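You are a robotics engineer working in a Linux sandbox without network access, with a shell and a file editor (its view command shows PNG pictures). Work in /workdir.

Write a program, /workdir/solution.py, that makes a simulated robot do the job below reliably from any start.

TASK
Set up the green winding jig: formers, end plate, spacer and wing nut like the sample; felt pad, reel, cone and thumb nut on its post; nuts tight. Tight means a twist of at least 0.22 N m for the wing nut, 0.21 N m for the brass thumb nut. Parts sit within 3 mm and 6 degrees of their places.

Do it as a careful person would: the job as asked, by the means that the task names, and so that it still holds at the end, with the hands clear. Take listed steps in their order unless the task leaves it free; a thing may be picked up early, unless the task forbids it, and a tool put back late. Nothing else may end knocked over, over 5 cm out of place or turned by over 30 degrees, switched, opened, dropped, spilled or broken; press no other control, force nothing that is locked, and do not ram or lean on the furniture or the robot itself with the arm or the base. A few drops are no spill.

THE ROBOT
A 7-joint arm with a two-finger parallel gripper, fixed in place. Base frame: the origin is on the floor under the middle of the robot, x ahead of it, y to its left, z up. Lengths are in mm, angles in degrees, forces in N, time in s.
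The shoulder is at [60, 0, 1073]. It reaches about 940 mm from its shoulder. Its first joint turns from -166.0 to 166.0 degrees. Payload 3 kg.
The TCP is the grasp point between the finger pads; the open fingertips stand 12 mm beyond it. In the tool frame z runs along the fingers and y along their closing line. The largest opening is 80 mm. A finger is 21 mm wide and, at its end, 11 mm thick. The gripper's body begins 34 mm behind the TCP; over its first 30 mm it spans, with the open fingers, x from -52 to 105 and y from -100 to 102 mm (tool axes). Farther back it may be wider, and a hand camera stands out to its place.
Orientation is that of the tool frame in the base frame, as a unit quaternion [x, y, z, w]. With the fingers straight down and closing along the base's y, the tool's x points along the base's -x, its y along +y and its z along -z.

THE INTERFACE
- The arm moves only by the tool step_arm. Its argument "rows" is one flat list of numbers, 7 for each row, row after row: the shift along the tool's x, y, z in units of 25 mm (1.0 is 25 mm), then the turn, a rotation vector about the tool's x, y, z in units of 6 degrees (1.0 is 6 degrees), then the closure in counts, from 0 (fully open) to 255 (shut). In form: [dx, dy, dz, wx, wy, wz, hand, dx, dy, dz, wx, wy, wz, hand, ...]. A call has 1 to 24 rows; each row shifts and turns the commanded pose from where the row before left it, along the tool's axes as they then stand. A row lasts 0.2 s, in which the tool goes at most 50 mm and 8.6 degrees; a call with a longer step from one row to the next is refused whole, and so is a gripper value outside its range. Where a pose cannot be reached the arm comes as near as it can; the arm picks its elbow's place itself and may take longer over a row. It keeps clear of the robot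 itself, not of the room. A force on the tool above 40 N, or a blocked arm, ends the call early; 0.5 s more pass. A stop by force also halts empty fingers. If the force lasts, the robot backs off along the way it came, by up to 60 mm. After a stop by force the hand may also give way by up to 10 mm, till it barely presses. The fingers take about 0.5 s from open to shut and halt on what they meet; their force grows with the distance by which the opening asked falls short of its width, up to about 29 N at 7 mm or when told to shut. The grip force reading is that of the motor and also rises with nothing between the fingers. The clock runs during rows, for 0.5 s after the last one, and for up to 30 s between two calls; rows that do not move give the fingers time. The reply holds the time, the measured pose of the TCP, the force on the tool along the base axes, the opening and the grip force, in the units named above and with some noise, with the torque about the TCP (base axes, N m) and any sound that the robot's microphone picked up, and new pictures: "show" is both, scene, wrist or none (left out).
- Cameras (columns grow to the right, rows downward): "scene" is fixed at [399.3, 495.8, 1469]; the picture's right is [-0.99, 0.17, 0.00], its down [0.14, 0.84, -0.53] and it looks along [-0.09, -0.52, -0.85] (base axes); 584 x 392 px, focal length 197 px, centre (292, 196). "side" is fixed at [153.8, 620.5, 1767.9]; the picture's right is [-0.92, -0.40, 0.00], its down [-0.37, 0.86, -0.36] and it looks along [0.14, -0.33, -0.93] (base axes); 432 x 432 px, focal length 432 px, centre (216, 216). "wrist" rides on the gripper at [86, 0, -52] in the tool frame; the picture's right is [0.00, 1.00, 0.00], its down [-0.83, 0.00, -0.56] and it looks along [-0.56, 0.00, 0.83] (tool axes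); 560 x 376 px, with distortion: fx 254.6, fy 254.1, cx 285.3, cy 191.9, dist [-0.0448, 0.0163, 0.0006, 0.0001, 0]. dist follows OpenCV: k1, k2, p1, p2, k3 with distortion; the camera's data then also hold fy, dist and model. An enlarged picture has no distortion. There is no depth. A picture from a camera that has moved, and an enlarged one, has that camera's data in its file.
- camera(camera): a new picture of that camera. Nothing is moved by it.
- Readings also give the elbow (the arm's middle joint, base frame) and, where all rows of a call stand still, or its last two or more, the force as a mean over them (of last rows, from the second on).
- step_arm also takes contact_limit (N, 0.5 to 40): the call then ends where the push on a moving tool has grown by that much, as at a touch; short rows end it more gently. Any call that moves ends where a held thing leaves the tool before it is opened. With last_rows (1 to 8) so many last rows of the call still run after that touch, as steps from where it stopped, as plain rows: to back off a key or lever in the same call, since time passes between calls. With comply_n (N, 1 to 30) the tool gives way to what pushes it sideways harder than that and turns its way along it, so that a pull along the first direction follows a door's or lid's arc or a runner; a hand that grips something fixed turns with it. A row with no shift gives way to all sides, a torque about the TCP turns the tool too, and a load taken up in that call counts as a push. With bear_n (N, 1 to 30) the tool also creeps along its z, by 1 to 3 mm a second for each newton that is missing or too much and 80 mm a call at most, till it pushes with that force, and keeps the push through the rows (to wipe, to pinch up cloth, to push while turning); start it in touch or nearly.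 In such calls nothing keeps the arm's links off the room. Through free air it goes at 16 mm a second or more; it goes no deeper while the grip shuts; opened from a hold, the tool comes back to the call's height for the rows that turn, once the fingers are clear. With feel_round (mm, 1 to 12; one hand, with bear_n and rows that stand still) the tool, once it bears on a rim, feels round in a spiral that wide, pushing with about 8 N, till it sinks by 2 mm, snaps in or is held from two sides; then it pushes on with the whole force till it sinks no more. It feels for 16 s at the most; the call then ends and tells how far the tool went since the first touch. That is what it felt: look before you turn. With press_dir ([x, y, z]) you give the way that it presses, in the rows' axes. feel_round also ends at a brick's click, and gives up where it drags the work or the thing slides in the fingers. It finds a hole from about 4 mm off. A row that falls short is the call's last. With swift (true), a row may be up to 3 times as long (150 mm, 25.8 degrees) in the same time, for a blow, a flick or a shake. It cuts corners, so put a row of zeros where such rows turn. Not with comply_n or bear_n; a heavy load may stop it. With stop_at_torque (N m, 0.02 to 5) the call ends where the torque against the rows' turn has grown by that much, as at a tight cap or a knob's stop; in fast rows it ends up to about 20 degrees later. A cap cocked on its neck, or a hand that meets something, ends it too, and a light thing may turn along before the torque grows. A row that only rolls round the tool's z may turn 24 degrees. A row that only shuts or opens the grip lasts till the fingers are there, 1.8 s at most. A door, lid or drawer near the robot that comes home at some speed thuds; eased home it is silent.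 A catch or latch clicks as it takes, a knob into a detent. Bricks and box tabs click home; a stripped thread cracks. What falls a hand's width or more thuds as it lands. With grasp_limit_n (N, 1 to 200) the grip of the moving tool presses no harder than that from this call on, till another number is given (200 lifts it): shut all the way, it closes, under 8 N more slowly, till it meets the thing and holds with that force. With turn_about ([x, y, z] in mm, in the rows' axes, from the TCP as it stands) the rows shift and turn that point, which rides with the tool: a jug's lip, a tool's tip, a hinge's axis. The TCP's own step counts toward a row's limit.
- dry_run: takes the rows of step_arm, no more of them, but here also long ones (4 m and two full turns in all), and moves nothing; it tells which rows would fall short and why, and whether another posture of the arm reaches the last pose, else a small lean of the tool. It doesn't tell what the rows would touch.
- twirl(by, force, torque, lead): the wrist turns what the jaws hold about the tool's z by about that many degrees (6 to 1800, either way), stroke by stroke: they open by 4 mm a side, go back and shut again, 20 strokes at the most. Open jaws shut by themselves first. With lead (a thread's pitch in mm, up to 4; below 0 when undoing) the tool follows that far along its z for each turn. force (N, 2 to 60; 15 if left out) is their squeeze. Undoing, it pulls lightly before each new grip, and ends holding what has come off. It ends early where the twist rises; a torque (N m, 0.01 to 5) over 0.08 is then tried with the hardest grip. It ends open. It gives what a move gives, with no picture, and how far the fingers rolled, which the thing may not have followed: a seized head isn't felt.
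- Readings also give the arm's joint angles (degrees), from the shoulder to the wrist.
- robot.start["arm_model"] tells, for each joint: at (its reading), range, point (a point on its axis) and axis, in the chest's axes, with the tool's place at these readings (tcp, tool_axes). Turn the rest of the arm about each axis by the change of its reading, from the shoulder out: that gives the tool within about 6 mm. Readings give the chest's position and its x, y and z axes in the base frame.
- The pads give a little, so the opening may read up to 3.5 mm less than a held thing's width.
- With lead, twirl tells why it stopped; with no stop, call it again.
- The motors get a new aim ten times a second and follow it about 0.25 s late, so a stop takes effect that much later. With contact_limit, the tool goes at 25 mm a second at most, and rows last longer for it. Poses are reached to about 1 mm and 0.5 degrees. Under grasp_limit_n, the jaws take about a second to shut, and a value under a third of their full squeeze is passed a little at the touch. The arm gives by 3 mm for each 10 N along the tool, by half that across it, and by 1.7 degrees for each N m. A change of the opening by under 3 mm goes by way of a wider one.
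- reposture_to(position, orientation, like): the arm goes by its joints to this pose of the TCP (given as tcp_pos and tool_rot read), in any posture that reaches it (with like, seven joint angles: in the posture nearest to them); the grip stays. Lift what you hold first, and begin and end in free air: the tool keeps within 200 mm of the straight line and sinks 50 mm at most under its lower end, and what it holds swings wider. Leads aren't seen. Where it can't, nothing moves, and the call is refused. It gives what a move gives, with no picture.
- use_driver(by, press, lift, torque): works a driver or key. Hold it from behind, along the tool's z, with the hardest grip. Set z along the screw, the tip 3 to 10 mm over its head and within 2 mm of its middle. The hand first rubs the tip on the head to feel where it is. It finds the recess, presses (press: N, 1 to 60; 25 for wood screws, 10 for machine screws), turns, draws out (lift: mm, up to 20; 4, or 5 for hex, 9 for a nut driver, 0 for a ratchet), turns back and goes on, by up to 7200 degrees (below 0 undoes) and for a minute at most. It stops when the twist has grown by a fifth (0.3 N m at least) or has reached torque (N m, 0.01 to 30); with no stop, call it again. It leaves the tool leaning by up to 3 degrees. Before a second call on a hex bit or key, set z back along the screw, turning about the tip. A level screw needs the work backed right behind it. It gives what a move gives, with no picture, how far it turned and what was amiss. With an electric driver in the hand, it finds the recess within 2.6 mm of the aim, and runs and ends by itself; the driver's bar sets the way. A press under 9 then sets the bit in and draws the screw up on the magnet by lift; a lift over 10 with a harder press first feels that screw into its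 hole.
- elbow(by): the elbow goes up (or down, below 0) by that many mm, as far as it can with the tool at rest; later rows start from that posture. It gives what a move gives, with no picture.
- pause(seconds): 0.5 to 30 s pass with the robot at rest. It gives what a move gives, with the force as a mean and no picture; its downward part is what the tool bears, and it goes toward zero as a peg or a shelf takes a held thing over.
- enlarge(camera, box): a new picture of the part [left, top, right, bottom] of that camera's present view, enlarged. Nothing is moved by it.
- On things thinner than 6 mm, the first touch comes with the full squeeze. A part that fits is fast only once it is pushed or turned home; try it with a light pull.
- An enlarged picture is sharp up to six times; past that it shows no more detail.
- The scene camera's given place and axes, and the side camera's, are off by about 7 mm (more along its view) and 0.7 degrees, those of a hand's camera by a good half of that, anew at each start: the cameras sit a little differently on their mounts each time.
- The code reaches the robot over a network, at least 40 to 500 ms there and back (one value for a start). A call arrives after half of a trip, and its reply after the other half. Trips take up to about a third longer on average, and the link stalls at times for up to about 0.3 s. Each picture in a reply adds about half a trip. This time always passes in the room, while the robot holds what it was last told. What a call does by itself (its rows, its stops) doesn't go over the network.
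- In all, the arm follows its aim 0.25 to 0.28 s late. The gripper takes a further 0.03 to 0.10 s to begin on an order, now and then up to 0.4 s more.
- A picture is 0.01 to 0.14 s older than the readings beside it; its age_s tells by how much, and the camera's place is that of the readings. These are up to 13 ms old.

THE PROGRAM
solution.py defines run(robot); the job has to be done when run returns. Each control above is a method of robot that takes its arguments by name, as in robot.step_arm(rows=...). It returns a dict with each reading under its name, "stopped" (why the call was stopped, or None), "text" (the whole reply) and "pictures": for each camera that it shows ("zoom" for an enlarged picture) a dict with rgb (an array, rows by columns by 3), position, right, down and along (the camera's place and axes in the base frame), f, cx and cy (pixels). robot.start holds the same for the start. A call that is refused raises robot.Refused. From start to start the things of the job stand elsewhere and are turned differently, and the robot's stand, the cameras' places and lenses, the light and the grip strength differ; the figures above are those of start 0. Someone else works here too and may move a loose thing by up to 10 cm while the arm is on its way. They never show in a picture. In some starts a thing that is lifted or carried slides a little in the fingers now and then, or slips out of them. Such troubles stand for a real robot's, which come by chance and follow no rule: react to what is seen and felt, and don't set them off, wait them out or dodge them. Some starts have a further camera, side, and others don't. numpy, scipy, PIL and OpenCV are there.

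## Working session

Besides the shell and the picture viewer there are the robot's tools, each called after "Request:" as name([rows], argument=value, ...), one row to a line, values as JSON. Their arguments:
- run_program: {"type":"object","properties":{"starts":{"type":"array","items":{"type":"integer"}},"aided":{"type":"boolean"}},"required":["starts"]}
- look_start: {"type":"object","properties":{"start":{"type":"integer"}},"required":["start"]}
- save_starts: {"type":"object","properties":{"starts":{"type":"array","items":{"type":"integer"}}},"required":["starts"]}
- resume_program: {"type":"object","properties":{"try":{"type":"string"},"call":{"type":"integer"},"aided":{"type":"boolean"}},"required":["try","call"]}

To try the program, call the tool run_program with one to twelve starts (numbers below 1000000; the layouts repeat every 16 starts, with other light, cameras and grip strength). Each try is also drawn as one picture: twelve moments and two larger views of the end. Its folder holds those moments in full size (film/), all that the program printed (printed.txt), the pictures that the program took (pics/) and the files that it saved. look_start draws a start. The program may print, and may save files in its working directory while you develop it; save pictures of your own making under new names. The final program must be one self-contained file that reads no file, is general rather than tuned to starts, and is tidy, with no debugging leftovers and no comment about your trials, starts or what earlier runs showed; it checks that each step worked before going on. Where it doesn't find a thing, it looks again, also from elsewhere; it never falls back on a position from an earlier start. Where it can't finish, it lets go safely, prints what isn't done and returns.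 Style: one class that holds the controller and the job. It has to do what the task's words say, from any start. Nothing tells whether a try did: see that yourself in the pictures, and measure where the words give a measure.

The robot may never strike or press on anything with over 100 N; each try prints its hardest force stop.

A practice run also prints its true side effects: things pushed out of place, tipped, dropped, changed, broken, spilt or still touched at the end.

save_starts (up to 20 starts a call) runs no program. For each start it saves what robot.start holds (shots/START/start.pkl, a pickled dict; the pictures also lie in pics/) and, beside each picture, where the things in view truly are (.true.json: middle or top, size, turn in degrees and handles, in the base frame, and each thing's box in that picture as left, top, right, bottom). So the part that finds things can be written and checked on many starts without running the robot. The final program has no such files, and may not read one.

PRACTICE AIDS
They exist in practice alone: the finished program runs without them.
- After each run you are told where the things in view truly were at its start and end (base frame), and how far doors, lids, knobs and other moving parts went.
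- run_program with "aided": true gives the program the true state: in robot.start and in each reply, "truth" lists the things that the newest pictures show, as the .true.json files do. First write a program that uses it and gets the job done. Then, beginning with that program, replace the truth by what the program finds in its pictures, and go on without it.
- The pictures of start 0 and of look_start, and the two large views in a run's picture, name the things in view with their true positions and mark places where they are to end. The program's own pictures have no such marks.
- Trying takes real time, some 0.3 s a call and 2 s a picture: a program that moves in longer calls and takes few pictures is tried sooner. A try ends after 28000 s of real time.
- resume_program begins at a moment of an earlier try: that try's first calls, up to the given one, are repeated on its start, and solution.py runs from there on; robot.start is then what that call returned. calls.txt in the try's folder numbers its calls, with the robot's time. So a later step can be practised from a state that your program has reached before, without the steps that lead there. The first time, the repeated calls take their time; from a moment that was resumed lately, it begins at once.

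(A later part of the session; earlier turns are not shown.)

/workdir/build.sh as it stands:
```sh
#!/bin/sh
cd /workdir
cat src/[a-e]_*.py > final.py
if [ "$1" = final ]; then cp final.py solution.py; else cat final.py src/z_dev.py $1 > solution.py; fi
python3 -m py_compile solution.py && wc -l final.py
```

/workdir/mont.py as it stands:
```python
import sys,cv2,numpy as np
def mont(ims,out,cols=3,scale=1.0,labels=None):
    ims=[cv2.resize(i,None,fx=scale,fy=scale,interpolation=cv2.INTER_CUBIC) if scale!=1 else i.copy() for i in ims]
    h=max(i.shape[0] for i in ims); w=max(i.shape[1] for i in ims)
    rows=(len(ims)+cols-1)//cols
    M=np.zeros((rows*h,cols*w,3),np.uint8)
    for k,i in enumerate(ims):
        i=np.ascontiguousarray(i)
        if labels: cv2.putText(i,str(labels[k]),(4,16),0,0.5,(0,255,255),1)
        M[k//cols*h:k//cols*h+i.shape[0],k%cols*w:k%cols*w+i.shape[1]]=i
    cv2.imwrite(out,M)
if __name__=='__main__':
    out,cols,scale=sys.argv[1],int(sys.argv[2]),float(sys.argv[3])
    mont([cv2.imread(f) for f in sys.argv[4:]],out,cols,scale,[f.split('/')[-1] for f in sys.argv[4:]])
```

```bash
cd /workdir && cat src/c_arm.py && cat src/z_dev.py
```

```text
class JigSetup:
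    """The arm's controller and the job."""

    def __init__(self, robot):
        self.robot = robot
        self.chain = Record(**{key: np.array(value, float) for key, value in robot.start['arm_model'].items()})
        self.chest = np.array(robot.start['chest position'], float)
        self.read(robot.start)
        self.closure = 0
        self.mount, self.white = np.eye(4), np.ones(3, np.float32)
        self.bench = USUAL_BENCH
        self.jig = self.grid = self.clutter = self.worktop = None
        self.stacks = make_stacks()
        self.parts = [part for stack in self.stacks for part in stack]
        self.held = None

    # ------------------------------------------------------------ the arm

    def read(self, reply):
        """Take in a reply; tell why its call was stopped, if it was."""
        self.reply = reply
        self.tool = pose(reply['tcp_pos'], np.degrees(Rotation.from_quat(reply['tool_rot']).as_rotvec()))
        self.joints = np.array(reply['joint angles'], float)
        self.opening = reply['width']
        return reply['stopped']

    def forward(self, joints):
        """The tool's pose at these joint angles, and its rate of change with each."""
        frame, points, axes = pose(self.chest), [], []
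        for point, axis, change in zip(self.chain.point, unit(self.chain.axis), joints - self.chain.at):
            points.append(moved(frame, point))
            axes.append(frame[:3, :3] @ axis)
            frame = frame @ pose(point, axis * change) @ pose(-point)
        tool = pose(self.chain.tcp)
        tool[:3, :3] = self.chain.tool_axes.T
        tool = frame @ tool
        return tool, np.hstack([np.radians(np.cross(axes, place_of(tool) - points)), 4 * np.array(axes)]).T

    def posture(self, target, spare=15):
        """Joint angles with the elbow up that reach the target with the wrist spare from its stops; or None."""
        bearing = bearing_of(place_of(target) - SHOULDER)
        joints = np.array([bearing, 25, 0, 100, 0, 55, bearing + 180 - yaw_of(target)])
        low, high = self.chain.range.T
        for _ in range(25):
            tool, rates = self.forward(joints)
            error = np.append(place_of(target) - place_of(tool), 4 * rotation_of(target @ inv(tool)))
            if norm(error) < 1:
                joints[6] = wrapped(joints[6] - (low[6] + high[6]) / 2) + (low[6] + high[6]) / 2
                return joints if low[6] + spare < joints[6] < high[6] - spare else None
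            rates[:, 2] *= .3
            step = rates.T @ np.linalg.solve(rates @ rates.T + .1 * np.eye(6), error) * [1, 1, .3, 1, 1, 1, 1]
            joints += step * min(1, 25 / np.abs(step).max())
            joints[:6] = np.clip(joints[:6], low[:6] + [3, 3, 3, 30, 3, 5], high[:6] - 3)
        return None

    def overhead(self, target):
        """The pose at travel height above the target."""
        return raised(target, max(0, self.bench + TRAVEL_HEIGHT - target[2, 3]))

    def reaches(self, target):
        return self.posture(target) is not None and self.posture(self.overhead(target)) is not None

    def row(self, shift=(0, 0, 0), turn=(0, 0, 0)):
        return [*np.divide(shift, 25), *np.divide(turn, 6), self.closure]

    def send(self, rows, **options):
        """Run rows; tell why they were stopped, if they were."""
        for first in range(0, len(rows), 24):
            values = [float(value) for row in rows[first:first + 24] for value in row]
            if self.read(self.robot.step_arm(rows=values, show='none', **options)):
                break
        return self.reply['stopped']

    def follow(self, waypoints, pace=45, turn_pace=8, **options):
        """Go through the poses in straight lines, by at most pace and turn_pace a row."""
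        rows, here = [], self.tool
        for there in waypoints:
            change = inv(here) @ there
            shift, turn = place_of(change), rotation_of(change)
            count = int(max(norm(shift) / pace, norm(turn) / turn_pace)) + 1
            rows += [self.row(moved(spin(-turn * i / count), shift / count), turn / count) for i in range(count)]
            here = there
        return self.send(rows, **options)

    def settle(self, target, tolerance=.5):
        """Go to a near target through free air and take out what is left of the way; tell if that went through."""
        for _ in range(4):
            change = inv(self.tool) @ target
            if norm(place_of(change)) < tolerance and norm(rotation_of(change)) < tolerance:
                break
            if self.follow([target], pace=20, turn_pace=4):
                return False
        return True

    def lower(self, target):
        """Go down to the target or to a touch; tell how far above the target that is."""
        self.follow([target], pace=5, contact_limit=4)
        return self.tool[2, 3] - target[2, 3]

    def rise(self):
        if self.tool[2, 3] < self.bench + TRAVEL_HEIGHT - 15:
            self.follow([raised(self.tool, 8), self.overhead(self.tool)])

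    def swing(self, target):
        """Rise and go above the target by the joints, which also puts the elbow up; tell if that went through."""
        target = self.overhead(target)
        joints = self.posture(target, spare=8)
        if joints is None:
            return False
        self.rise()
        try:
            return not self.read(self.robot.reposture_to(
                position=place_of(target).tolist(), orientation=Rotation.from_matrix(target[:3, :3]).as_quat().tolist(),
                like=joints.tolist()))
        except self.robot.Refused:
            return False

    def set_jaws(self, opening):
        self.closure = int(np.clip(round((80 - opening) / 80 * 255), 0, 255))
        self.send([self.row()])

    # ------------------------------------------------------------ taking pictures

    def picture(self, centre=None, span=None):
        """The hand camera's view, or an enlarged one that shows span to each side of a point."""
        if centre is None:
            reply = self.robot.camera(camera='wrist')
        else:
            whole = self.robot.start['pictures']['wrist']
            camera, limits = self.tool @ CAMERA @ self.mount, np.array(whole['rgb'].shape[1::-1])
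            spot = pixels(np.array([[whole['f'], 0, whole['cx']], [0, whole['f'], whole['cy']], Z]), camera, centre)
            half = max(span * whole['f'] / norm(centre - place_of(camera)), 31) * np.array([1.3, 1])
            half = np.minimum(half, limits / 2)
            spot = np.clip(spot, half, limits - half)
            reply = self.robot.enlarge(camera='wrist', box=[int(side) for side in (*spot - half, *spot + half)])
        view = self.corrected(make_view(next(iter(reply['pictures'].values()))))
        slack = (6 if self.clutter is None else 1) * np.array(list(product((-1, 1), repeat=3)))
        for solid in fingers(self.opening):
            corners = (np.vstack(solid)[:, None] + slack).reshape(-1, 3)
            cover(view.clear, pixels(view.lens, view.frame, moved(self.tool, corners)), 0)
        return view

    def corrected(self, view):
        """The view with the camera's measured mount, and its colours as shares of the bench's."""
        view.frame, view.rgb = view.frame @ self.mount, view.rgb / self.white
        return view

    def sight(self, point, distance, turn, lean):
        """Bring the camera to this distance from the point, turned from the way outward; tell if it got there."""
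        tool = pointing_down((0, 0, 0), bearing_of(point - SHOULDER) + turn, lean)
        return self.swing(pose(point - moved(tool, place_of(CAMERA) + distance * moved(spin(-20 * Y), Z))) @ tool)

    def view_from_above(self, spots, height=330):
        """Whole pictures straight down onto each of the spots, or as near to them as the arm gets."""
        views, visited = [], []
        self.set_jaws(80)
        for spot in spots:
            outward = (spot - SHOULDER)[:2]
            spot = np.append(SHOULDER[:2] + unit(outward) * np.clip(norm(outward), 340, 770), self.bench)
            if all(norm(spot - other) > 80 for other in visited) and self.sight(spot, height, -90, 20):
                visited.append(spot)
                views.append(self.picture())
        return views

    def view_round(self, point, span, stations, count):
        """Up to count enlarged pictures of the point, from those stations (turn, lean) that the arm gets to."""
        views = []
        for turn, lean in stations:
            if len(views) < count and self.sight(point, 300, turn, lean):
                views.append(self.picture(point, span))
        return views

    def survey(self):
        """Pictures of all the bench round the jig."""
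        return self.view_from_above([moved(self.jig, (x, y, 0)) for i, x in enumerate(np.linspace(280, -600, 6))
                                     for y in (130, -50, -230)[::(-1) ** i]])



# ======== development wrapper
import pickle as _pickle, time as _time, functools as _ft, traceback as _tb
_log = open('log.txt', 'w'); _t0 = _time.time(); _depth = [0]
def note(*a): print('  ' * _depth[0], *a, file=_log, flush=True)
def _slim(o):
    if isinstance(o, Record) and hasattr(o, 'tone'):
        return dict(VIEW=1, rgb=np.clip(o.rgb * _white[0] + .5, 0, 255).astype(np.uint8), lens=o.lens, frame=o.frame, clear=(o.clear > .5))
    if isinstance(o, dict): return {k: _slim(v) for k, v in o.items()}
    if isinstance(o, (list, tuple)): return [_slim(v) for v in o]
    return o
def keep(name, o): _pickle.dump(_slim(o), open(name + '.pkl', 'wb'))
def _f(o):
    if isinstance(o, np.ndarray) and o.shape == (4, 4):
        return '<%.1f %.1f %.1f y%.1f t%.1f>' % (*o[:3, 3], yaw_of(o), 180 - tilt_of(o) if o[2, 2] < -.7 else tilt_of(o))
    if isinstance(o, np.ndarray): return str(o.round(1).tolist()) if o.size < 9 else 'array'
    if isinstance(o, Record):
        if hasattr(o, 'name'): return o.name
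        if hasattr(o, 'tone'): return 'view%s' % getattr(o, 'n', '')
        if hasattr(o, 'planes'): return 'shape'
        return '{' + ' '.join(k + '=' + _f(v) for k, v in vars(o).items()) + '}'
    if isinstance(o, (list, tuple)): return '[' + ' '.join(_f(v) for v in o[:7]) + (' ..%d]' % len(o) if len(o) > 7 else ']')
    if isinstance(o, (float, np.floating)): return '%.2f' % o
    return str(o)[:60]
class _Spy:
    def __init__(s, r): s._r = r; s.start = r.start; s.Refused = r.Refused; s.truth = {}; s.n = 0
    def __getattr__(s, n):
        def call(**k):
            s.n += 1
            try: r = getattr(s._r, n)(**k)
            except s.Refused as e: note('#', n, 'REFUSED', e); raise
            for t in r.get('truth', []): s.truth[t['name']] = t
            if n not in ('camera', 'enlarge'):
                q = pose(r['tcp_pos'], np.degrees(Rotation.from_quat(r['tool_rot']).as_rotvec()))
                note('#%d' % s.n, n[:4], len(k.get('rows', [])) // 7, {a: b for a, b in k.items() if a not in ('rows', 'show', 'like', 'position', 'orientation')} or '', 't%.0f' % r['clock'], _f(q), 'F', r['ft_force'], 'Tz', r['torque'][2], 'w', r['width'], r['finger_force'],
                     'q', np.round(r['joint angles']).astype(int).tolist(), (r['stopped'] or '')[:70], r.get('sound', ''))
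            return r
        return call
def _trace(fn, skip):
    @_ft.wraps(fn)
    def g(*a, **k):
        note('>', fn.__name__, ' '.join(_f(x) for x in a[skip:]), ' '.join(n + '=' + _f(v) for n, v in k.items())); _depth[0] += 1; t = _time.process_time()
        try: r = fn(*a, **k)
        finally: _depth[0] -= 1
        note('<', fn.__name__, _f(r), 'cpu %.1f real %.0f' % (_time.process_time() - t, _time.time() - _t0)); return r
    return g
def _result(fn):
    def g(*a, **k):
        r = fn(*a, **k); note('=', fn.__name__, _f(a[2]) if fn.__name__ == 'fit' else '', _f(r)); return r
    return g
fit = _result(fit); sweep = _result(sweep); spot_jig = _result(spot_jig); solve_mount = _result(solve_mount); has_colour = _result(has_colour)
_QUIET = 'read forward posture overhead reaches row send follow settle rise swing set_jaws picture corrected sight rough_jig_poses __init__ things is_vacant seat_of relief hills shortfall crowding hover_over grasps finished_things deepest still_holds still_holds_after roll clear_turns let_go'.split()
_QUIET += globals().get('_MORE_QUIET', [])
for _n, _fn in list(vars(JigSetup).items()):
    if callable(_fn) and _n not in _QUIET and not isinstance(_fn, staticmethod): setattr(JigSetup, _n, _trace(_fn, 1))
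_picture = JigSetup.picture; _count = [0]; _white = [1]
def _pic(self, *a, **k):
    v = _picture(self, *a, **k); _count[0] += 1; v.n = _count[0]; _white[0] = self.white
    keep('v%03d' % v.n, dict(view=v, tool=self.tool, opening=self.opening, truth=dict(self.robot.truth), mount=self.mount, white=self.white)); return v
JigSetup.picture = _pic
def _state(job): return {k: v for k, v in vars(job).items() if k not in ('robot', 'reply')}
_install = JigSetup.install
def _inst(self, part):
    _pickle.dump(_state(self), open('state_%s_%d.pkl' % (part.name.replace(' ', '_'), self.robot.n), 'wb'))
    return _install(self, part)
JigSetup.install = _inst
def run(robot):
    job = JigSetup(_Spy(robot))
    try: job.run()
    except Exception: note(_tb.format_exc()); print(_tb.format_exc()[-600:])
    note('END real %.0f cpu %.0f' % (_time.time() - _t0, _time.process_time()))
```

```bash
cd /workdir && cat src/d_find.py
```

```text
    # ------------------------------------------------------------ finding things

    def rough_jig_poses(self):
        """Places where the jig may be: from the first pictures, then from a look round with the hand camera."""
        home = self.tool
        for picture in self.robot.start['pictures'].values():
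            yield spot_jig(make_view(picture))
        for bearing in (45, 85, 0, -45, -85):
            if self.swing(pose(SHOULDER, bearing * Z) @ pose(-SHOULDER) @ home):
                yield recognise_jig(self.picture())

    def find_jig(self):
        """Find the jig, and measure the camera's mount on it; give the pictures of the bench, or None."""
        for rough in self.rough_jig_poses():
            above = [] if rough is None else self.view_from_above([place_of(rough)], 380)
            self.jig = recognise_jig(above[0]) if above else None
            if self.jig is None:
                continue
            stations = [(-90, -15), (-5, 0), (-5, 45), (-180, 0), (100, -10), (100, 45)]
            around = self.view_round(moved(self.jig, 50 * Z), 115, stations, len(stations))
            views = above + self.survey()
            solved = solve_mount(self.jig, around + views)
            if solved:
                self.jig, self.mount = solved
                self.bench = self.jig[2, 3]
                self.grid = make_grid(self.jig @ pose((-160, -110, 0)), (800, 420), 1.5)
                self.white = bench_colour(views, self.grid)
                self.clutter = np.zeros(self.grid.size[::-1], np.float32)
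                return [self.corrected(view) for view in views]
        return None

    def map_bench(self, views):
        """Find the parts in the pictures, and the heights of the other things on the bench."""
        self.search(self.parts, views, self.grid)
        coarse = make_grid(self.jig @ pose((-160, -110, 0)), (400, 210), 3)
        self.clutter, self.worktop = (cv2.resize(layer, self.grid.size, interpolation=cv2.INTER_NEAREST)
                                      for layer in carve(views, coarse, self.things()))

    def things(self, without=None, near=None):
        """The shape and pose of the jig and of each part whose place is known."""
        things = [(JIG, self.jig)] + [(part.shape, part.frame) for part in self.parts
                                      if part is not without and part.frame is not None]
        return [(shape, frame) for shape, frame in things
                if near is None or norm((place_of(frame) - near)[:2]) < shape.radius + 110]

    def is_vacant(self, place):
        """Whether a place is within reach, and no known part has its middle there."""
        return norm((place - SHOULDER)[:2]) < 920 and all(
            norm((place_of(frame) - place)[:2]) > 12 for shape, frame in self.things() if shape is not JIG)

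    def search(self, parts, views, grid):
        """Find the parts in the views, with a closer look at those that don't plainly lie flat on the bench."""
        plans, leads = {}, []
        for part in parts:
            height = min((9, 15, 44), key=lambda level: abs(level - part.face))
            if height not in plans:
                plans[height] = mosaic(views, grid, height)
            places = [guess for guess in likely_places(part, plans[height]) if self.is_vacant(place_of(guess))][:6]
            for guess in places:
                nearest = sorted(views, key=lambda view: norm((place_of(view.frame) - place_of(guess))[:2]))[:3]
                found = fit(part.shape, guess, nearest, LEVEL, screens=self.things(near=place_of(guess)))
                if found.support > .72 and has_colour(part, found.frame, nearest):
                    part.frame = squared(part, found.frame)
                    break
            else:
                leads += [(rank, part, place_of(guess)) for rank, guess in enumerate(places)]
        for _, part, place in sorted(leads, key=lambda lead: lead[0]):
            if part.frame is None and self.is_vacant(place):
                self.examine(part, place)

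    def examine(self, part, place, reach=16):
        """Look closely from three sides for the part, lying in any way near the place or a little above it."""
        middle, radius = place + part.shape.middle, part.shape.radius
        stations = [(-90, 45), (-90, -8), (0, 40), (0, 25), (-170, 0), (90, 20), (-90, 20), (-135, 10), (-45, 10)]
        views = self.view_round(middle + 6 * Z, radius + reach + 12, stations, 3)
        if len(views) < 2:
            return False
        screens, fits = self.things(part, near=place), []
        for tilts in ((0, 180), range(18, 180, 18)):
            guesses = sweep(part.shape, views, [pose(middle) @ attitude for attitude in attitudes(part, tilts)],
                            reach, np.arange(-4, 30, 2.), cell=max(radius / 25, .9), keep=6)
            fits += [fit(part.shape, guess, views, FREE, screens=screens) for guess in guesses]
            best = max(fits, key=lambda found: found.evidence)
            if best.support > .75:
                break
        supports = sorted(fit(part.shape, best.frame, [view], FIXED, (.8,), screens).support for view in views)
        if supports[-2] > .55 and has_colour(part, best.frame, views):
            part.frame = squared(part, best.frame)
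            lowest = moved(part.frame, part.shape.corners)[:, 2].min() - self.bench
            part.frame = raised(part.frame, -lowest * (lowest < 2))
        return part.frame is not None

    def lose(self, part, place):
        part.frame, part.last_place = None, place

    def find(self, part):
        """Look for a part round where it was last, on top of the stacks, and then all over the bench."""
        if part.last_place is not None:
            spot = np.append(part.last_place[:2], self.bench)
            views = self.view_from_above([spot + moved(spin(turn * Z), 90 * X) for turn in range(0, 360, 90)])
            if views:
                self.search([part], views, make_grid(pose(spot), (240, 240), 1.5))
            for stack in self.stacks:
                top = place_of(self.seat_of(next((other for other in stack if not other.mounted), stack[-1])))
                for height in (0, 32):
                    if part.frame is None and norm((top - spot)[:2]) < 70:
                        self.examine(part, top + height * Z, reach=34)
        if part.frame is None:
            self.search([part], self.survey(), self.grid)
        return part.frame is not None

    # ------------------------------------------------------------ room for the hand

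    def seat_of(self, part, yaw=90):
        """The part's pose when it is mounted."""
        return self.jig @ pose((part.pin.x, 0, part.seat), yaw * Z)

    def relief(self, things):
        """The heights of the clutter and of these things over the bench."""
        heights = self.clutter
        for shape, frame in things:
            for solid in shape.solids:
                corners = moved(frame, np.vstack(solid))
                layer = cover(np.zeros_like(heights), cells(self.grid, corners), corners[:, 2].max() - self.bench)
                heights = np.maximum(heights, layer)
        return heights

    def hills(self, heights):
        """For each cell and each of the margins, the height that keeps that margin from the relief."""
        heights = np.where(heights > 0, heights + np.float32(self.bench), np.float32(0))
        sizes = 2 * np.round(MARGINS / self.grid.cell).astype(int) + 1
        return np.dstack([cv2.dilate(heights, cv2.getStructuringElement(cv2.MORPH_ELLIPSE, (size, size)))
                          for size in sizes]) + MARGINS.astype(np.float32)

    def shortfall(self, hills, points):
        """For each of the margins, how far the points would have to rise to keep it."""
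        columns, rows = np.clip(np.round(cells(self.grid, points)).astype(int), 0, np.subtract(self.grid.size, 1)).T
        return (hills[rows, columns] - points[:, 2:]).max(0)

    def crowding(self, hills, tool, opening):
        """A cost for how near the fingers and the hand's body come to things: 0 if far, over 25 if into them."""
        cost = 0
        for points, wish in ((finger_skin(round(opening)), 1), (BODY_SKIN, 2)):
            shortfall = self.shortfall(hills, moved(tool, points))
            kept = MARGINS[shortfall < 0] / wish
            cost += 12 / (kept.max() + 1) - 12 / (MARGINS[-1] / wish + 1) if len(kept) else 25 + shortfall[0] / 5
        return cost

    def hover_over(self, hills, tool, opening):
        """The pose above the tool's from which the way down has to be felt."""
        points = moved(tool, np.vstack([finger_skin(round(opening)), BODY_SKIN]))
        return raised(tool, max(40, self.shortfall(hills, points)[-2]))

    def grasps(self, part):
        """The ways to take the part where it lies, each with a cost for its drawbacks."""
        level = tilt_of(part.frame) < 1
        floor = part.frame[2, 3] + part.tip_height if level else self.bench + 1.5
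        for turn in part.turns:
            skew = wrapped(turn, 90) if part.period else 0
            aligned = part.frame @ pointing_down((0, 0, 0), turn)
            if abs(aligned[2, 1]) > .3:
                continue
            for lean, slide in product((0, 10, -10, 20, -20, 30, *LEAN_LIMITS), part.slides):
                pitch = wrapped(lean - lean_of(aligned))
                tool = part.frame @ pointing_down(part.grip * Z, turn, pitch) @ pose((slide, 0, -4 * (not level)))
                tips = moved(tool, oblong(-10.5, 10.5, -part.width / 2 - 15, part.width / 2 + 15, FINGERTIP))
                tool = raised(tool, max(0, floor - tips[:, 2].min()))
                inside = moved(inv(tool) @ part.frame, part.shape.points)
                inside = inside[(np.abs(inside[:, 0]) < 11) & (inside[:, 2] < FINGERTIP)]
                if len(inside) < 10:
                    continue
                hold = inv(tool) @ part.frame @ spin(skew * Z)
                cost = (abs(slide) / 8 + abs(skew) / 8 + abs(lean) / 40 + abs(pitch) / 40
                        + abs(pitch - np.clip(pitch, *LEAN_LIMITS)) / 8 + 4 * (not self.is_mountable(part, hold)))
                cost += 20 * sum(norm(place_of(change)) < 20 and norm(rotation_of(change)) < 20
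                                 for change in (inv(tool) @ failed for failed in part.failed_grasps))
                span = 2 * np.abs(inside[:, 1]).max()
                for gap, extra in ((7, 0), (3.5, 1.5)):
                    yield Record(tool=tool, hold=hold, span=span, opening=min(span + 2 * gap, 80), cost=cost + extra)

    def plan_grasp(self, part, hills):
        """The best way to take the part that the arm can reach; or None."""
        best = None
        for grasp in sorted(self.grasps(part), key=lambda grasp: grasp.cost):
            if best and grasp.cost >= best.cost:
                break
            grasp.cost += self.crowding(hills, grasp.tool, grasp.opening)
            if (not best or grasp.cost < best.cost) and self.reaches(grasp.tool):
                best = grasp
        return best

    @staticmethod
    def is_mountable(part, hold):
        """Whether a part with this pose in the tool frame can go onto its pin as it is held."""
        tool = inv(hold)
        aslant, aside = 180 - tilt_of(tool), norm(place_of(tool)[:2])
        deep = tool[2, 3] - FINGERTIP < part.tip_height - 2.5
        if part.stroke:
            crosswise = part.period and abs(wrapped(yaw_of(tool), 180)) > 25
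            return aslant < 6 and aside < 3 and not (deep or crosswise)
        return aslant < 9 and not deep

    def finished_things(self, without):
        """The things as they stand now, and the parts as they will sit once mounted."""
        return self.things(without) + [(part.shape, self.seat_of(part)) for part in self.parts]

    def free_spots(self, part):
        """Places on the bench where the part can be put down and taken again, the best first."""
        heights = self.relief(self.finished_things(part)) + (self.worktop == 0)
        room, headroom = (self.grid.cell * cv2.distanceTransform((heights <= limit).astype(np.uint8), cv2.DIST_L2, 3)
                          for limit in (0, 40))
        rows, columns = np.indices(heights.shape)
        own = moved(inv(self.jig) @ self.grid.matrix, np.dstack([columns, rows, 0 * rows]))[::4, ::4]
        spots, room, headroom = moved(self.jig, own), room[::4, ::4], headroom[::4, ::4]
        score = (np.minimum(room - part.shape.radius, 45) + np.minimum(headroom, 140) / 2
                 - np.maximum(np.abs(norm((spots - SHOULDER)[..., :2], axis=2) - 560) - 140, 0) / 2
                 - norm((spots - place_of(self.tool))[..., :2], axis=2) / 20)
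        score[(room < part.shape.radius + 10) | (own[..., 1] > 30) | (own[..., 0] < -550)] = -np.inf
        peaks = np.argwhere((score == ndimage.maximum_filter(score, 9)) & np.isfinite(score))
        return spots[tuple(peaks[np.argsort(-score[tuple(peaks.T)])[:8]].T)]
```

```bash
cd /workdir && cat src/e_handle.py
```

```text
    # ------------------------------------------------------------ handling parts

    def pick_up(self, part):
        """Take the part from where it lies, after a last look at it; tell if it is in the hand."""
        if part.frame is None and not self.find(part):
            return False
        hills = self.hills(self.relief(self.things(part)))
        grasp = self.plan_grasp(part, hills)
        if not grasp:
            return False
        part.failed_grasps.append(grasp.tool)
        hover = self.hover_over(hills, grasp.tool, grasp.opening)
        if not self.swing(hover):
            return False
        self.set_jaws(grasp.opening)
        if self.follow([hover]):
            return False
        middle = moved(part.frame, part.shape.middle)
        views, screens = [self.picture(middle, part.shape.radius + 12)], self.things(part, near=middle)
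        seen = fit(part.shape, sweep(part.shape, views, [part.frame], 6, cell=.8, screens=screens)[0], views,
                   LEVEL if part.period else SLIDING, screens=screens)
        if seen.support < .5:
            self.lose(part, middle)
            return False
        target, part.frame = seen.frame @ inv(part.frame) @ grasp.tool, seen.frame
        if not self.settle(raised(target, hover[2, 3] - grasp.tool[2, 3])) or self.lower(target) > 2.5:
            return False
        self.set_jaws(0)
        if not part.width - 5 < self.opening < grasp.span + 3:
            self.set_jaws(grasp.opening)
            self.lose(part, middle)
            return False
        part.failed_grasps.pop()
        self.held = Record(part=part, hold=grasp.hold, width=self.opening)
        part.frame = None
        return True

    def still_holds(self):
        """Whether the held part is still between the fingers; if not, it is looked for next under the hand."""
        if self.opening < self.held.part.width - 6 or 'left the tool' in (self.reply['stopped'] or ''):
            self.lose(self.held.part, place_of(self.tool))
            self.held = None
            self.rise()
        return self.held is not None

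    def carry(self, target, hills):
        """Take the held part to above the target, clear of everything on the way; tell if it got there."""
        start, shift = self.tool, place_of(target) - place_of(self.tool)
        turn = (wrapped(bearing_of(place_of(target) - SHOULDER) - bearing_of(place_of(start) - SHOULDER))
                + self.joints[6] - self.posture(target)[6])
        turn += wrapped(yaw_of(target) - yaw_of(start) - turn)
        rest = rotation_of(inv(spin(turn * Z) @ start) @ target)
        shares = np.linspace(0, 1, int(max(norm(shift) / 30, (abs(turn) + norm(rest)) / 7.5)) + 2)
        path = [pose(place_of(start) + share * shift, share * turn * Z) @ spin(rotation_of(start)) @ spin(share * rest)
                for share in shares]
        points = np.vstack([BODY_SKIN, finger_skin(round(self.opening)),
                            moved(self.held.hold, self.held.part.shape.points)])
        needed = [tool[2, 3] + self.shortfall(hills, moved(tool, points))[-1] for tool in path]
        heights = np.maximum.accumulate([max(needed[0], start[2, 3] + 15, self.bench + 65), *needed[1:], 0])[1:]
        stopped = self.follow([raised(tool, height - tool[2, 3]) for tool, height in zip(path, heights)], pace=40)
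        return self.still_holds() and not stopped

    def measure_hold(self):
        """Measure the held part's pose in the hand; tell if it shows there."""
        part, upright = self.held.part, spin(180 * X)
        frame = upright @ self.held.hold
        view = self.picture(moved(self.tool @ self.held.hold, part.shape.middle), part.shape.radius + 10)
        view.frame = upright @ inv(self.tool) @ view.frame
        pivot, fits = pose(moved(frame, part.grip * Z)), []
        for pitches, freedom in (([0], (5, 5, 5, .001, .001, .001)), (range(-48, 49, 6), (5, 5, 5, .5, 20, .5))):
            guesses = [pivot @ spin(pitch * Y) @ inv(pivot) @ frame for pitch in pitches]
            guesses = sweep(part.shape, [view], guesses, 9, np.arange(-9, 5.), cell=.6, keep=3)
            fits.append(best_fit(part.shape, guesses + [frame], [view], freedom))
        best = fits[1] if fits[1].support > fits[0].support + .08 else fits[0]
        if best.support > .45:
            self.held.hold = upright @ best.frame
        return best.support > .45

    def let_go(self):
        self.set_jaws(self.held.width + 14)
        self.held = None

    def set_down(self):
        """Put the held part down, as upright as the hand can, on a free spot; then see how it lies."""
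        part, hold = self.held.part, self.held.hold
        hills = self.hills(self.relief(self.things()))
        lean = np.clip(lean_of(inv(hold)), *LEAN_LIMITS)
        points = np.vstack([moved(hold, part.shape.corners), finger_skin(round(self.opening))])
        for spot in self.free_spots(part):
            options = []
            for turn in range(-180, 180, 20):
                tool = pointing_down((0, 0, 0), yaw_of(self.tool) + turn, lean)
                middle, lowest = moved(tool @ hold, part.shape.middle), moved(tool, points)[:, 2].min()
                tool = pose(spot - (*middle[:2], lowest - .5)) @ tool
                options.append((self.crowding(hills, tool, self.opening + 14) + abs(turn) / 180, tool))
            tool = next((tool for cost, tool in sorted(options, key=lambda option: option[0])
                         if cost < 8 and self.reaches(tool)), None)
            if tool is not None:
                break
        else:
            tool, spot = self.tool, np.append(place_of(self.tool)[:2], self.bench)
            tool = raised(tool, self.bench - moved(tool, points)[:, 2].min())
        if self.carry(tool, hills):
            self.follow([self.hover_over(hills, tool, self.opening)])
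        if self.held and self.still_holds():
            self.lower(raised(tool, self.bench - moved(tool, points)[:, 2].min() + .5))
            self.let_go()
            self.lose(part, spot)
            self.examine(part, spot)

    def yaw_for_pin(self, part, hills):
        """The held part's yaw on the jig that leaves the hand most room at its seat; or None."""
        options = []
        for yaw in (90, 270) if part.period and not part.stroke else range(0, 360, 10):
            tool = self.deepest(part, yaw)
            joints = self.posture(tool)
            if joints is not None:
                options.append((self.crowding(hills, tool, self.opening + 14) + abs(joints[6] - self.joints[6]) / 300,
                                yaw))
        return min(options)[1] if options else None

    def deepest(self, part, yaw):
        """The tool's pose with the held part on its seat, or with the palm just over the pin's tip."""
        tool = self.seat_of(part, yaw) @ inv(self.held.hold)
        return raised(tool, max(0, self.bench + part.pin.tip - PALM + 2 - tool[2, 3]))

    def put_on_pin(self):
        """Carry the held part to its pin and slide it down, or start it on the thread; tell if it is on."""
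        part = self.held.part
        heights = self.relief(self.things())
        hills = self.hills(heights)
        axis = np.round(cells(self.grid, place_of(self.seat_of(part)))).astype(int)
        beside = self.hills(cv2.circle(heights.copy(), axis.tolist(), int(45 / self.grid.cell), 0, cv2.FILLED))
        yaw = self.first_yaw(part) - yaw_of(self.jig) - yaw_of(inv(self.held.hold)) if part.stroke else (
            self.yaw_for_pin(part, beside))
        if yaw is None:
            return False
        at_tip = raised(self.seat_of(part, yaw), part.pin.tip - part.seat)
        if not self.carry(at_tip @ inv(self.held.hold), hills):
            return False
        for _ in range(3):
            if not (self.measure_hold() and self.is_mountable(part, self.held.hold)):
                return False
            above = raised(at_tip, 5) @ inv(self.held.hold)
            if self.settle(above, .35) and self.slide_on(part, self.deepest(part, yaw), above):
                return True
            if self.still_holds():
                self.follow([raised(self.tool, above[2, 3] + 15 - self.tool[2, 3])], pace=15)
            if not self.still_holds_after(part):
                return False
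        return False

    def still_holds_after(self, part):
        return self.held is not None and self.still_holds()

    def slide_on(self, part, target, above):
        """Go down the pin to the target, feeling for the way where the part catches; tell if it got there."""
        if part.stroke:
            target = raised(above, -5 - NUT_ENTRY)
        left = self.lower(target)
        for _ in range(4):
            if left < (1.5 if part.stroke else 3.5) or not self.still_holds():
                break
            self.send([self.row()] * 4, bear_n=6 if part.stroke else 8, feel_round=2 if part.stroke else 3)
            left, before = self.tool[2, 3] - target[2, 3], left
            if left > before - 1:
                break
        return self.held is not None and left < (1.5 if part.stroke else 3.5)

    def is_seated(self, part, tolerance):
        """Look at the part on its pin from two sides; tell if it sits at the height of its seat."""
        seat = self.seat_of(part)
        stations = [(turn, 20) for turn in self.clear_turns(part)]
        views = self.view_round(moved(seat, part.shape.middle), part.shape.radius + 12, stations, 2)
        if not views:
            return False
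        screens = self.things(part, near=place_of(seat))
        yaws = range(0, 180, 10) if part.stroke and part.period else [90]
        guesses = sweep(part.shape, views, [self.seat_of(part, yaw) for yaw in yaws], 3, np.arange(-4, 16.),
                        cell=.8, screens=screens, keep=2)
        found = best_fit(part.shape, guesses, views, (3, 3, 10, .001, .001, 5 if part.period else .001), screens)
        part.frame = found.frame
        return found.support > .45 and abs(found.frame[2, 3] - seat[2, 3]) < tolerance

    def clear_turns(self, part):
        return (-90, 0, -45, 180, 90)

    def install(self, part):
        """Get the part onto its pin, starting over where a step fails; tell if it sits there."""
        for _ in range(10):
            if self.pick_up(part):
                if self.is_mountable(part, self.held.hold) and self.put_on_pin():
                    if part.stroke:
                        self.run_down(part)
                    self.let_go()
                    part.mounted = self.is_seated(part, 4)
                    if part.mounted:
                        return True
                    self.lose(part, place_of(self.seat_of(part)))
                elif self.held:
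                    self.set_down()
            elif part.frame is None and not self.find(part):
                break
        return False

    # ------------------------------------------------------------ the nuts

    def first_yaw(self, nut):
        """The tool's yaw at the start of a stroke: clear of the spindle, and with room for the wrist to turn."""
        if nut.pin is POST:
            return yaw_of(self.jig) + 180 + nut.stroke / 2
        return bearing_of(place_of(self.seat_of(nut)) - SHOULDER) + 180 + 160

    def roll(self, degrees, pace=22.5, **options):
        """Turn the hand about its own axis; above 0 tightens."""
        count = int(np.ceil(abs(degrees) / pace))
        return self.send([self.row(turn=degrees / count * Z)] * count, **options)

    def grip_again(self, nut, yaw, height):
        """Let go of the nut, turn back to yaw and take it again at this height of the TCP."""
        self.set_jaws(2 * nut.shape.radius + 8)
        self.roll(-((yaw - yaw_of(self.tool) + 45) % 360 - 45))
        self.settle(pointing_down((*place_of(self.seat_of(nut))[:2], height), yaw), .6)
        self.set_jaws(0)

    def turn_on(self, nut, strokes, height):
        """Turn the gripped nut on by strokes, from this height of the TCP; give the height, and if it has seated."""
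        yaw = yaw_of(self.tool)
        for stroke in range(strokes):
            if stroke:
                self.grip_again(nut, yaw, height)
            if self.roll(nut.stroke, stop_at_torque=.15):
                return height, True
            height -= THREAD_PITCH * nut.stroke / 360
        return height, False

    def run_down(self, nut):
        """Screw the held nut, which rests in the thread's start, down till it is close above its seat."""
        yaw = yaw_of(self.tool)
        bottom = (self.tool @ self.held.hold)[2, 3]
        self.roll(nut.stroke, bear_n=3)
        bottom -= THREAD_PITCH * nut.stroke / 360
        height = bottom + nut.tip_height + FINGERTIP
        strokes = int((bottom - self.seat_of(nut)[2, 3] - 1.5) / THREAD_PITCH * 360 / nut.stroke)
        self.grip_again(nut, yaw, height)
        self.turn_on(nut, strokes, height)

    def tighten(self, nut):
        """Screw the mounted nut home and twist it tight; tell if the twist was felt."""
        yaw = self.first_yaw(nut)
        if nut.period:
            yaw += (yaw_of(nut.frame) - yaw + 160) % 180 - 160
        height = nut.frame[2, 3] + nut.tip_height + FINGERTIP
        grip = pointing_down((*place_of(self.seat_of(nut))[:2], height), yaw)
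        if not self.swing(grip):
            return False
        self.set_jaws(2 * nut.shape.radius + 8)
        if not (self.settle(raised(grip, 30)) and self.lower(grip) < 2.5):
            return False
        self.set_jaws(0)
        height, seated = self.turn_on(nut, 14, height)
        twists = [0]
        if seated:
            if not nut.period:
                self.grip_again(nut, yaw, height)
            while len(twists) < 22 and twists[-1] < 1.55 * nut.twist:
                self.roll(5)
                twists.append(self.reply['torque'][2])
        self.set_jaws(2 * nut.shape.radius + 8)
        self.rise()
        return max(twists) > 1.3 * nut.twist

    # ------------------------------------------------------------ the job

    def clear_the_way(self):
        """First move the parts that lean or lie on others, or that the growing stacks would hem in."""
        known = [part for part in self.parts[1:] if part.frame is not None]
        for part in sorted(known, key=lambda part: -moved(part.frame, part.shape.middle)[2]):
            awkward = tilt_of(part.frame) > 1 or part.frame[2, 3] > self.bench + 3
            if not awkward and norm((place_of(part.frame) - place_of(self.jig))[:2]) < 230:
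                now, later = (self.plan_grasp(part, self.hills(self.relief(things)))
                              for things in (self.things(part), self.finished_things(part)))
                awkward = now and (not later or later.cost > now.cost + 2)
            if awkward and any(self.pick_up(part) for _ in range(3)):
                self.set_down()

    def work(self):
        """Do the job as far as it goes; give what isn't done."""
        views = self.find_jig()
        if not views:
            return ['everything: the jig was not found']
        self.map_bench(views)
        self.clear_the_way()
        for stack in self.stacks:
            all(self.install(part) for part in stack)
        nuts = [stack[-1] for stack in self.stacks]
        loose = [nut for nut in nuts if not (nut.mounted and any(self.tighten(nut) for _ in range(1)))]
        return ([f'mounting the {part.name}' for part in self.parts if not part.mounted]
                + [f'tightening the {nut.name}' for nut in loose])

    def run(self):
        left = self.work()
        self.rise()
        print('Not done: ' + '; '.join(left) if left else 'The jig is set up and both nuts are tight.')


def run(robot):
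    JigSetup(robot).run()
```

```bash
cd /workdir && ./build.sh && cat off.py | head -50 && ls runs | tail -5; df -h . | tail -1
```

```text
1294 final.py
import os; os.environ['OMP_NUM_THREADS']='1'
import pickle, glob, sys, time
for _f in sorted(glob.glob('/workdir/src/[ab]_*.py')): exec(open(_f).read())
from mont import mont
def fat(o):
    if isinstance(o, dict) and 'VIEW' in o:
        rgb=o['rgb'].astype(np.float32)
        return Record(rgb=rgb, tone=cv2.GaussianBlur(16*np.sqrt(rgb+8),(0,0),.7), lens=o['lens'], frame=o['frame'], clear=o['clear'].astype(np.float32))
    if isinstance(o, dict): return {k: fat(v) for k,v in o.items()}
    if isinstance(o, list): return [fat(v) for v in o]
    return o
def load(p): return fat(pickle.load(open(p,'rb')))
def rundir(s): return '/workdir/runs/%s_start%d'%('022' if s<8 else '023', s)
def draw(view, items, scale=1, mount=np.eye(4), screens=()):
    im=np.ascontiguousarray(np.clip(view.rgb,0,255).astype(np.uint8)[:,:,::-1])
    if scale!=1: im=cv2.resize(im,None,fx=scale,fy=scale,interpolation=cv2.INTER_CUBIC)
    cam=view.frame@mount
    for shape,frame,*c in items:
        p,_=outline(shape,frame,place_of(cam),screens)
        for u in (pixels(view.lens,cam,moved(frame,p))+.5)*scale-.5:
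            if np.abs(u).max()<5000: cv2.circle(im,tuple(int(round(k*16)) for k in u),8,c[0] if c else (0,0,255),-1,cv2.LINE_AA,4)
    return im
def fm(o): return '<%.1f %.1f %.1f y%.2f t%.2f>'%(*o[:3,3],yaw_of(o),tilt_of(o))
np.set_printoptions(precision=2,suppress=True,linewidth=160)
NAMES={'spacer':'aluminium spacer','felt pad':'red felt pad','reel':'copper reel','cone':'black cone','thumb nut':'brass thumb nut'}
def survey(s):
    S=load(rundir(s)+'/survey.pkl'); j,m=pickle.load(open('/workdir/tmp/cal%d.pkl'%s,'rb'))
    for v in S['views']+S['pins']+sum(S['close'].values(),[]): v.frame=v.frame@inv(S['mount'])@m
    S['jig']=pose(place_of(j),yaw_of(j)*Z); S['mount']=m
    return Record(**S)
def true_of(S,part): return S.truth.get(NAMES.get(part.name,part.name))
ALL=[s for s in range(16) if s!=12]
def bench_white(views,grid):
    cols=np.vstack([rectify(v,v.rgb,grid)[::4,::4][rectify(v,v.clear,grid)[::4,::4]>.99] for v in views])
    l=cols.sum(1)
    return np.median(cols[l>np.median(l)],0)
def balanced(s):
    S=survey(s); S.grid=make_grid(S.jig@pose((-160,-110,0)),(800,420),1.5); w=bench_white(S.views,S.grid)
    for v in S.views+sum(S.close.values(),[]): v.rgb=v.rgb/w
    return S
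023_start13
023_start14
023_start15
023_start8
023_start9
/dev/vda        252G  3.0G   79G   4% /
```

Request:
run_program(starts=[1,3,5], aided=true)

```text
start 1: the program ran to its end; ended at 2145 s after 1240 calls; force stops 7, the hardest at 41 N; side effects: none; picture: runs/024_start1/film.png
truly, at the start (base frame, mm): largest former middle [677.0, 255.0, 767.0], turned 21.0 degrees; large former middle [523.0, 203.0, 767.0], turned 152.0 degrees; small former middle [863.0, 11.0, 767.0], turned -29.0 degrees; smallest former middle [643.0, 92.0, 767.0], turned -144.0 degrees; end plate middle [561.0, 391.0, 765.0], turned 55.0 degrees; aluminium spacer middle [715.0, 36.0, 768.0], turned -93.0 degrees; red felt pad middle [774.0, -64.0, 764.0], turned -4.0 degrees; copper reel middle [729.0, 142.0, 782.0], turned -55.0 degrees; black cone middle [489.0, 461.0, 768.0], turned 13.0 degrees; wing nut middle [555.0, 306.0, 768.0], turned 103.0 degrees; brass thumb nut middle [408.0, 540.0, 767.0], turned 96.0 degrees
truly, at the end (base frame, mm): largest former middle [373.0, 390.0, 819.0], turned 135.0 degrees; large former middle [373.0, 390.0, 834.0], turned 135.0 degrees; small former middle [374.0, 390.0, 849.0], turned -45.0 degrees; smallest former middle [374.0, 390.0, 864.0], turned -45.0 degrees; end plate middle [374.0, 390.0, 877.0], turned 135.0 degrees; aluminium spacer middle [374.0, 390.0, 890.0], turned -52.0 degrees; red felt pad middle [458.0, 305.0, 784.0], turned 148.0 degrees; copper reel middle [458.0, 306.0, 810.0], turned 93.0 degrees; black cone middle [458.0, 306.0, 834.0], turned -5.0 degrees; wing nut middle [373.0, 390.0, 906.0], turned -51.0 degrees; brass thumb nut middle [458.0, 305.0, 851.0], turned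 -33.0 degrees; cone holder middle [340.0, 506.0, 768.0], turned 37.0 degrees; sample former set middle [265.0, 569.0, 823.0], turned -45.0 degrees; parts tray middle [530.0, 601.0, 772.0], turned 135.0 degrees; plastic tub middle [714.0, 488.0, 803.0], turned 135.0 degrees
Not done: mounting the thumb nut; tightening the thumb nut

start 3: the program ran to its end; ended at 1895 s after 999 calls; force stops 5, the hardest at 43 N; side effects: none; picture: runs/024_start3/film.png
truly, at the start (base frame, mm): largest former middle [727.0, 157.0, 767.0], turned -50.0 degrees; large former middle [581.0, 302.0, 767.0], turned -44.0 degrees; small former middle [806.0, 57.0, 767.0], turned 125.0 degrees; smallest former middle [687.0, 251.0, 767.0], turned -31.0 degrees; end plate middle [646.0, 437.0, 765.0], turned 63.0 degrees; aluminium spacer middle [742.0, 352.0, 768.0], turned -94.0 degrees; red felt pad middle [797.0, 231.0, 764.0], turned -55.0 degrees; copper reel middle [871.0, 158.0, 782.0], turned -55.0 degrees; black cone middle [315.0, 477.0, 768.0], turned -154.0 degrees; wing nut middle [541.0, 499.0, 768.0], turned 135.0 degrees; brass thumb nut middle [560.0, 390.0, 767.0], turned -43.0 degrees
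truly, at the end (base frame, mm): largest former middle [409.0, 496.0, 820.0], turned -45.0 degrees; large former middle [409.0, 496.0, 834.0], turned -45.0 degrees; small former middle [409.0, 496.0, 849.0], turned 135.0 degrees; smallest former middle [660.0, 245.0, 767.0], turned -65.0 degrees; end plate middle [646.0, 437.0, 765.0], turned 63.0 degrees; aluminium spacer middle [742.0, 352.0, 768.0], turned -94.0 degrees; red felt pad middle [494.0, 412.0, 784.0], turned 47.0 degrees; copper reel middle [494.0, 412.0, 810.0], turned -71.0 degrees; black cone middle [494.0, 411.0, 834.0], turned -139.0 degrees; wing nut middle [541.0, 499.0, 768.0], turned 135.0 degrees; brass thumb nut middle [494.0, 412.0, 851.0], turned -44.0 degrees; cone holder middle [332.0, 573.0, 768.0], turned 45.0 degrees; plastic tub middle [750.0, 594.0, 803.0], turned 135.0 degrees; parts tray middle [566.0, 707.0, 772.0], turned 135.0 degrees; sample former set middle [301.0, 675.0, 823.0], turned -45.0 degrees
Not done: mounting the smallest former; mounting the end plate; mounting the spacer; mounting the wing nut; mounting the thumb nut; tightening the wing nut; tightening the thumb nut

start 5: the program ran to its end; ended at 1794 s after 1129 calls; force stops 7, the hardest at 45 N; side effects: none; picture: runs/024_start5/film.png
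truly, at the start (base frame, mm): largest former middle [580.0, 119.0, 767.0], turned -44.0 degrees; large former middle [381.0, 220.0, 767.0], turned -84.0 degrees; small former middle [628.0, -7.0, 767.0], turned -16.0 degrees; smallest former middle [487.0, 154.0, 767.0], turned -51.0 degrees; end plate middle [548.0, 325.0, 765.0], turned 67.0 degrees; aluminium spacer middle [390.0, 440.0, 768.0], turned -66.0 degrees; red felt pad middle [745.0, 35.0, 764.0], turned -80.0 degrees; copper reel middle [620.0, 237.0, 782.0], turned -132.0 degrees; black cone middle [330.0, 491.0, 768.0], turned -37.0 degrees; wing nut middle [381.0, 528.0, 768.0], turned 49.0 degrees; brass thumb nut middle [460.0, 366.0, 767.0], turned 74.0 degrees
truly, at the end (base frame, mm): largest former middle [267.0, 426.0, 820.0], turned -45.0 degrees; large former middle [267.0, 426.0, 834.0], turned -45.0 degrees; small former middle [267.0, 426.0, 849.0], turned -45.0 degrees; smallest former middle [267.0, 426.0, 864.0], turned -45.0 degrees; end plate middle [267.0, 426.0, 877.0], turned 135.0 degrees; aluminium spacer middle [268.0, 425.0, 890.0], turned -54.0 degrees; red felt pad middle [352.0, 340.0, 784.0], turned 47.0 degrees; copper reel middle [352.0, 341.0, 810.0], turned 58.0 degrees; black cone middle [352.0, 341.0, 834.0], turned 65.0 degrees; wing nut middle [525.0, 422.0, 768.0], turned 70.0 degrees; brass thumb nut middle [352.0, 341.0, 850.0], turned 45.0 degrees; cone holder middle [191.0, 502.0, 768.0], turned 45.0 degrees; plastic tub middle [608.0, 523.0, 803.0], turned 135.0 degrees; parts tray middle [424.0, 636.0, 772.0], turned 135.0 degrees; sample former set middle [159.0, 605.0, 823.0], turned -45.0 degrees
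Not done: mounting the spacer; mounting the wing nut; mounting the thumb nut; tightening the wing nut; tightening the thumb nut
```

```bash
cd /workdir && for s in 1 3 5; do echo == $s; grep -nE '^(  )?(  )?[<>]' runs/024_start$s/log.txt | cut -c1-150 | grep -v '> ' | head -90; done
```

```text
== 1
== 3
== 5
```

View /workdir/runs/024_start1/film.png

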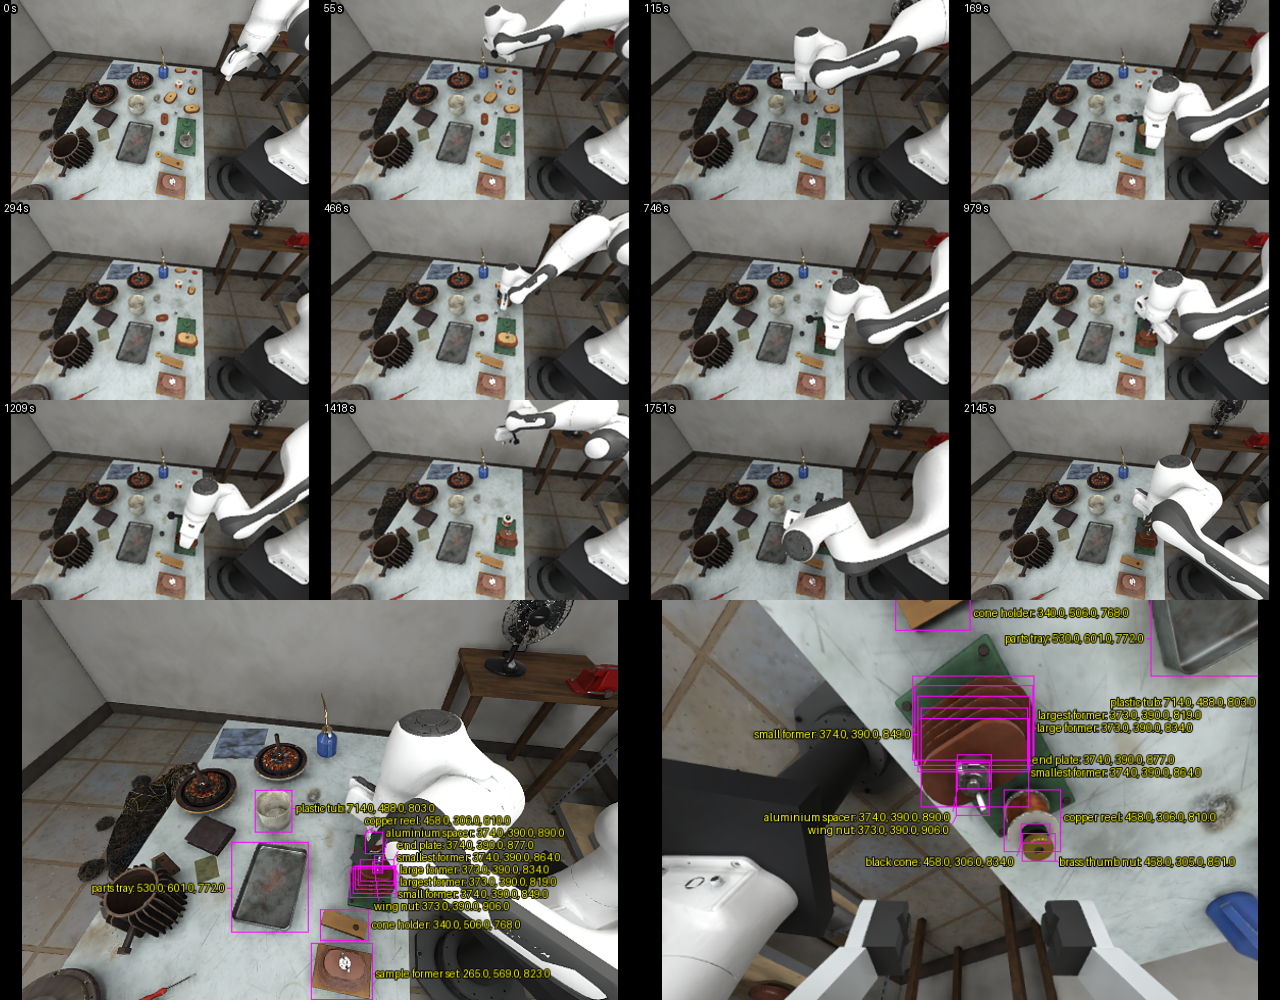

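```bash
cd /workdir && ls runs/024_start1 | head -30; ls runs/024_start1 | wc -l; head -c 1500 runs/024_start1/log.txt; tail -3 runs/024_start*/log.txt | cut -c1-200
```

```text
calls.txt
film
film.png
log.txt
pics
printed.txt
solution.py
state_cone_737.pkl
state_end_plate_277.pkl
state_felt_pad_690.pkl
state_large_former_111.pkl
state_largest_former_87.pkl
state_reel_714.pkl
state_small_former_211.pkl
state_smallest_former_253.pkl
state_spacer_497.pkl
state_thumb_nut_758.pkl
state_wing_nut_594.pkl
v001.pkl
v002.pkl
v003.pkl
v004.pkl
v005.pkl
v006.pkl
v007.pkl
v008.pkl
v009.pkl
v010.pkl
v011.pkl
v012.pkl
361
 > run  
   > work  
     > find_jig  
       = spot_jig  <403.5 352.5 760.0 y135.0 t0.0>
       > view_from_above [[403.5, 352.5, 760.0]] 380 
         #1 step 1  t1 <387.3 185.4 1145.1 y-180.0 t0.1> F [0.7, 0.3, 0.3] Tz -0.02 w 80.0 0.0 q [27, -33, 2, 140, 1, 74, 28]  
         #2 repo 0  t4 <358.3 396.6 1061.4 y-44.1 t20.0> F [0.1, -0.4, 0.2] Tz 0.0 w 80.0 0.0 q [52, -5, 8, 126, -21, 65, -67]  
       < view_from_above [view1] cpu 0.1 real 5
       = spot_jig  <405.0 354.0 760.0 y135.0 t0.0>
       = sweep  [<405.0 354.0 760.0 y135.0 t0.0>]
       = fit [view1] {frame=<404.9 354.4 768.1 y134.9 t0.3> support=0.83 evidence=719.81}
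       > view_round [404.9, 354.4, 818.1] 115 [[-90 -15] [-5 0] [-5 45] [-180 0] [100 -10] [100 45]] 6 
         #4 repo 0  t7 <459.7 301.7 1035.4 y-44.4 t15.1> F [-0.3, 1.0, 0.2] Tz -0.04 w 80.0 0.1 q [41, -4, -8, 128, 16, 60, -112]  
         #6 repo 0  t10 <417.0 365.5 1048.6 y41.0 t0.1> F [-0.2, -0.2, 0.2] Tz 0.02 w 80.0 0.1 q [47, -5, -2, 128, 0, 57, -175]  
         #8 repo 0  t15 <393.0 342.5 1048.1 y-134.2 t0.3> F [-0.2, 0.2, -0.4] Tz 0.01 w 80.0 0.1 q [41, -10, 5, 134, 1, 56, -1]  
         #10 repo 0  t18 <358.4 386.1 1041.7 y145.9 t10.3> F [-0.3, -0.7, 0.4] Tz 0.01 w 80.0 0.0 q [50, -8, 5, 133, -11, 56, 96]  
         #12 repo 0  t21 <529.4 269.6 1005.2 y146.0 t44.8> F [0.2, -1.4, -0.7] Tz 0.02 w 80.0 0.1 q [16, 19, 2, 105, 33, 88, 41]  
       < view_round [view2 view3 view4 view5 view6] cpu 0.3 real 22
       > survey  
         > viewtail: option used in invalid context -- 3
```

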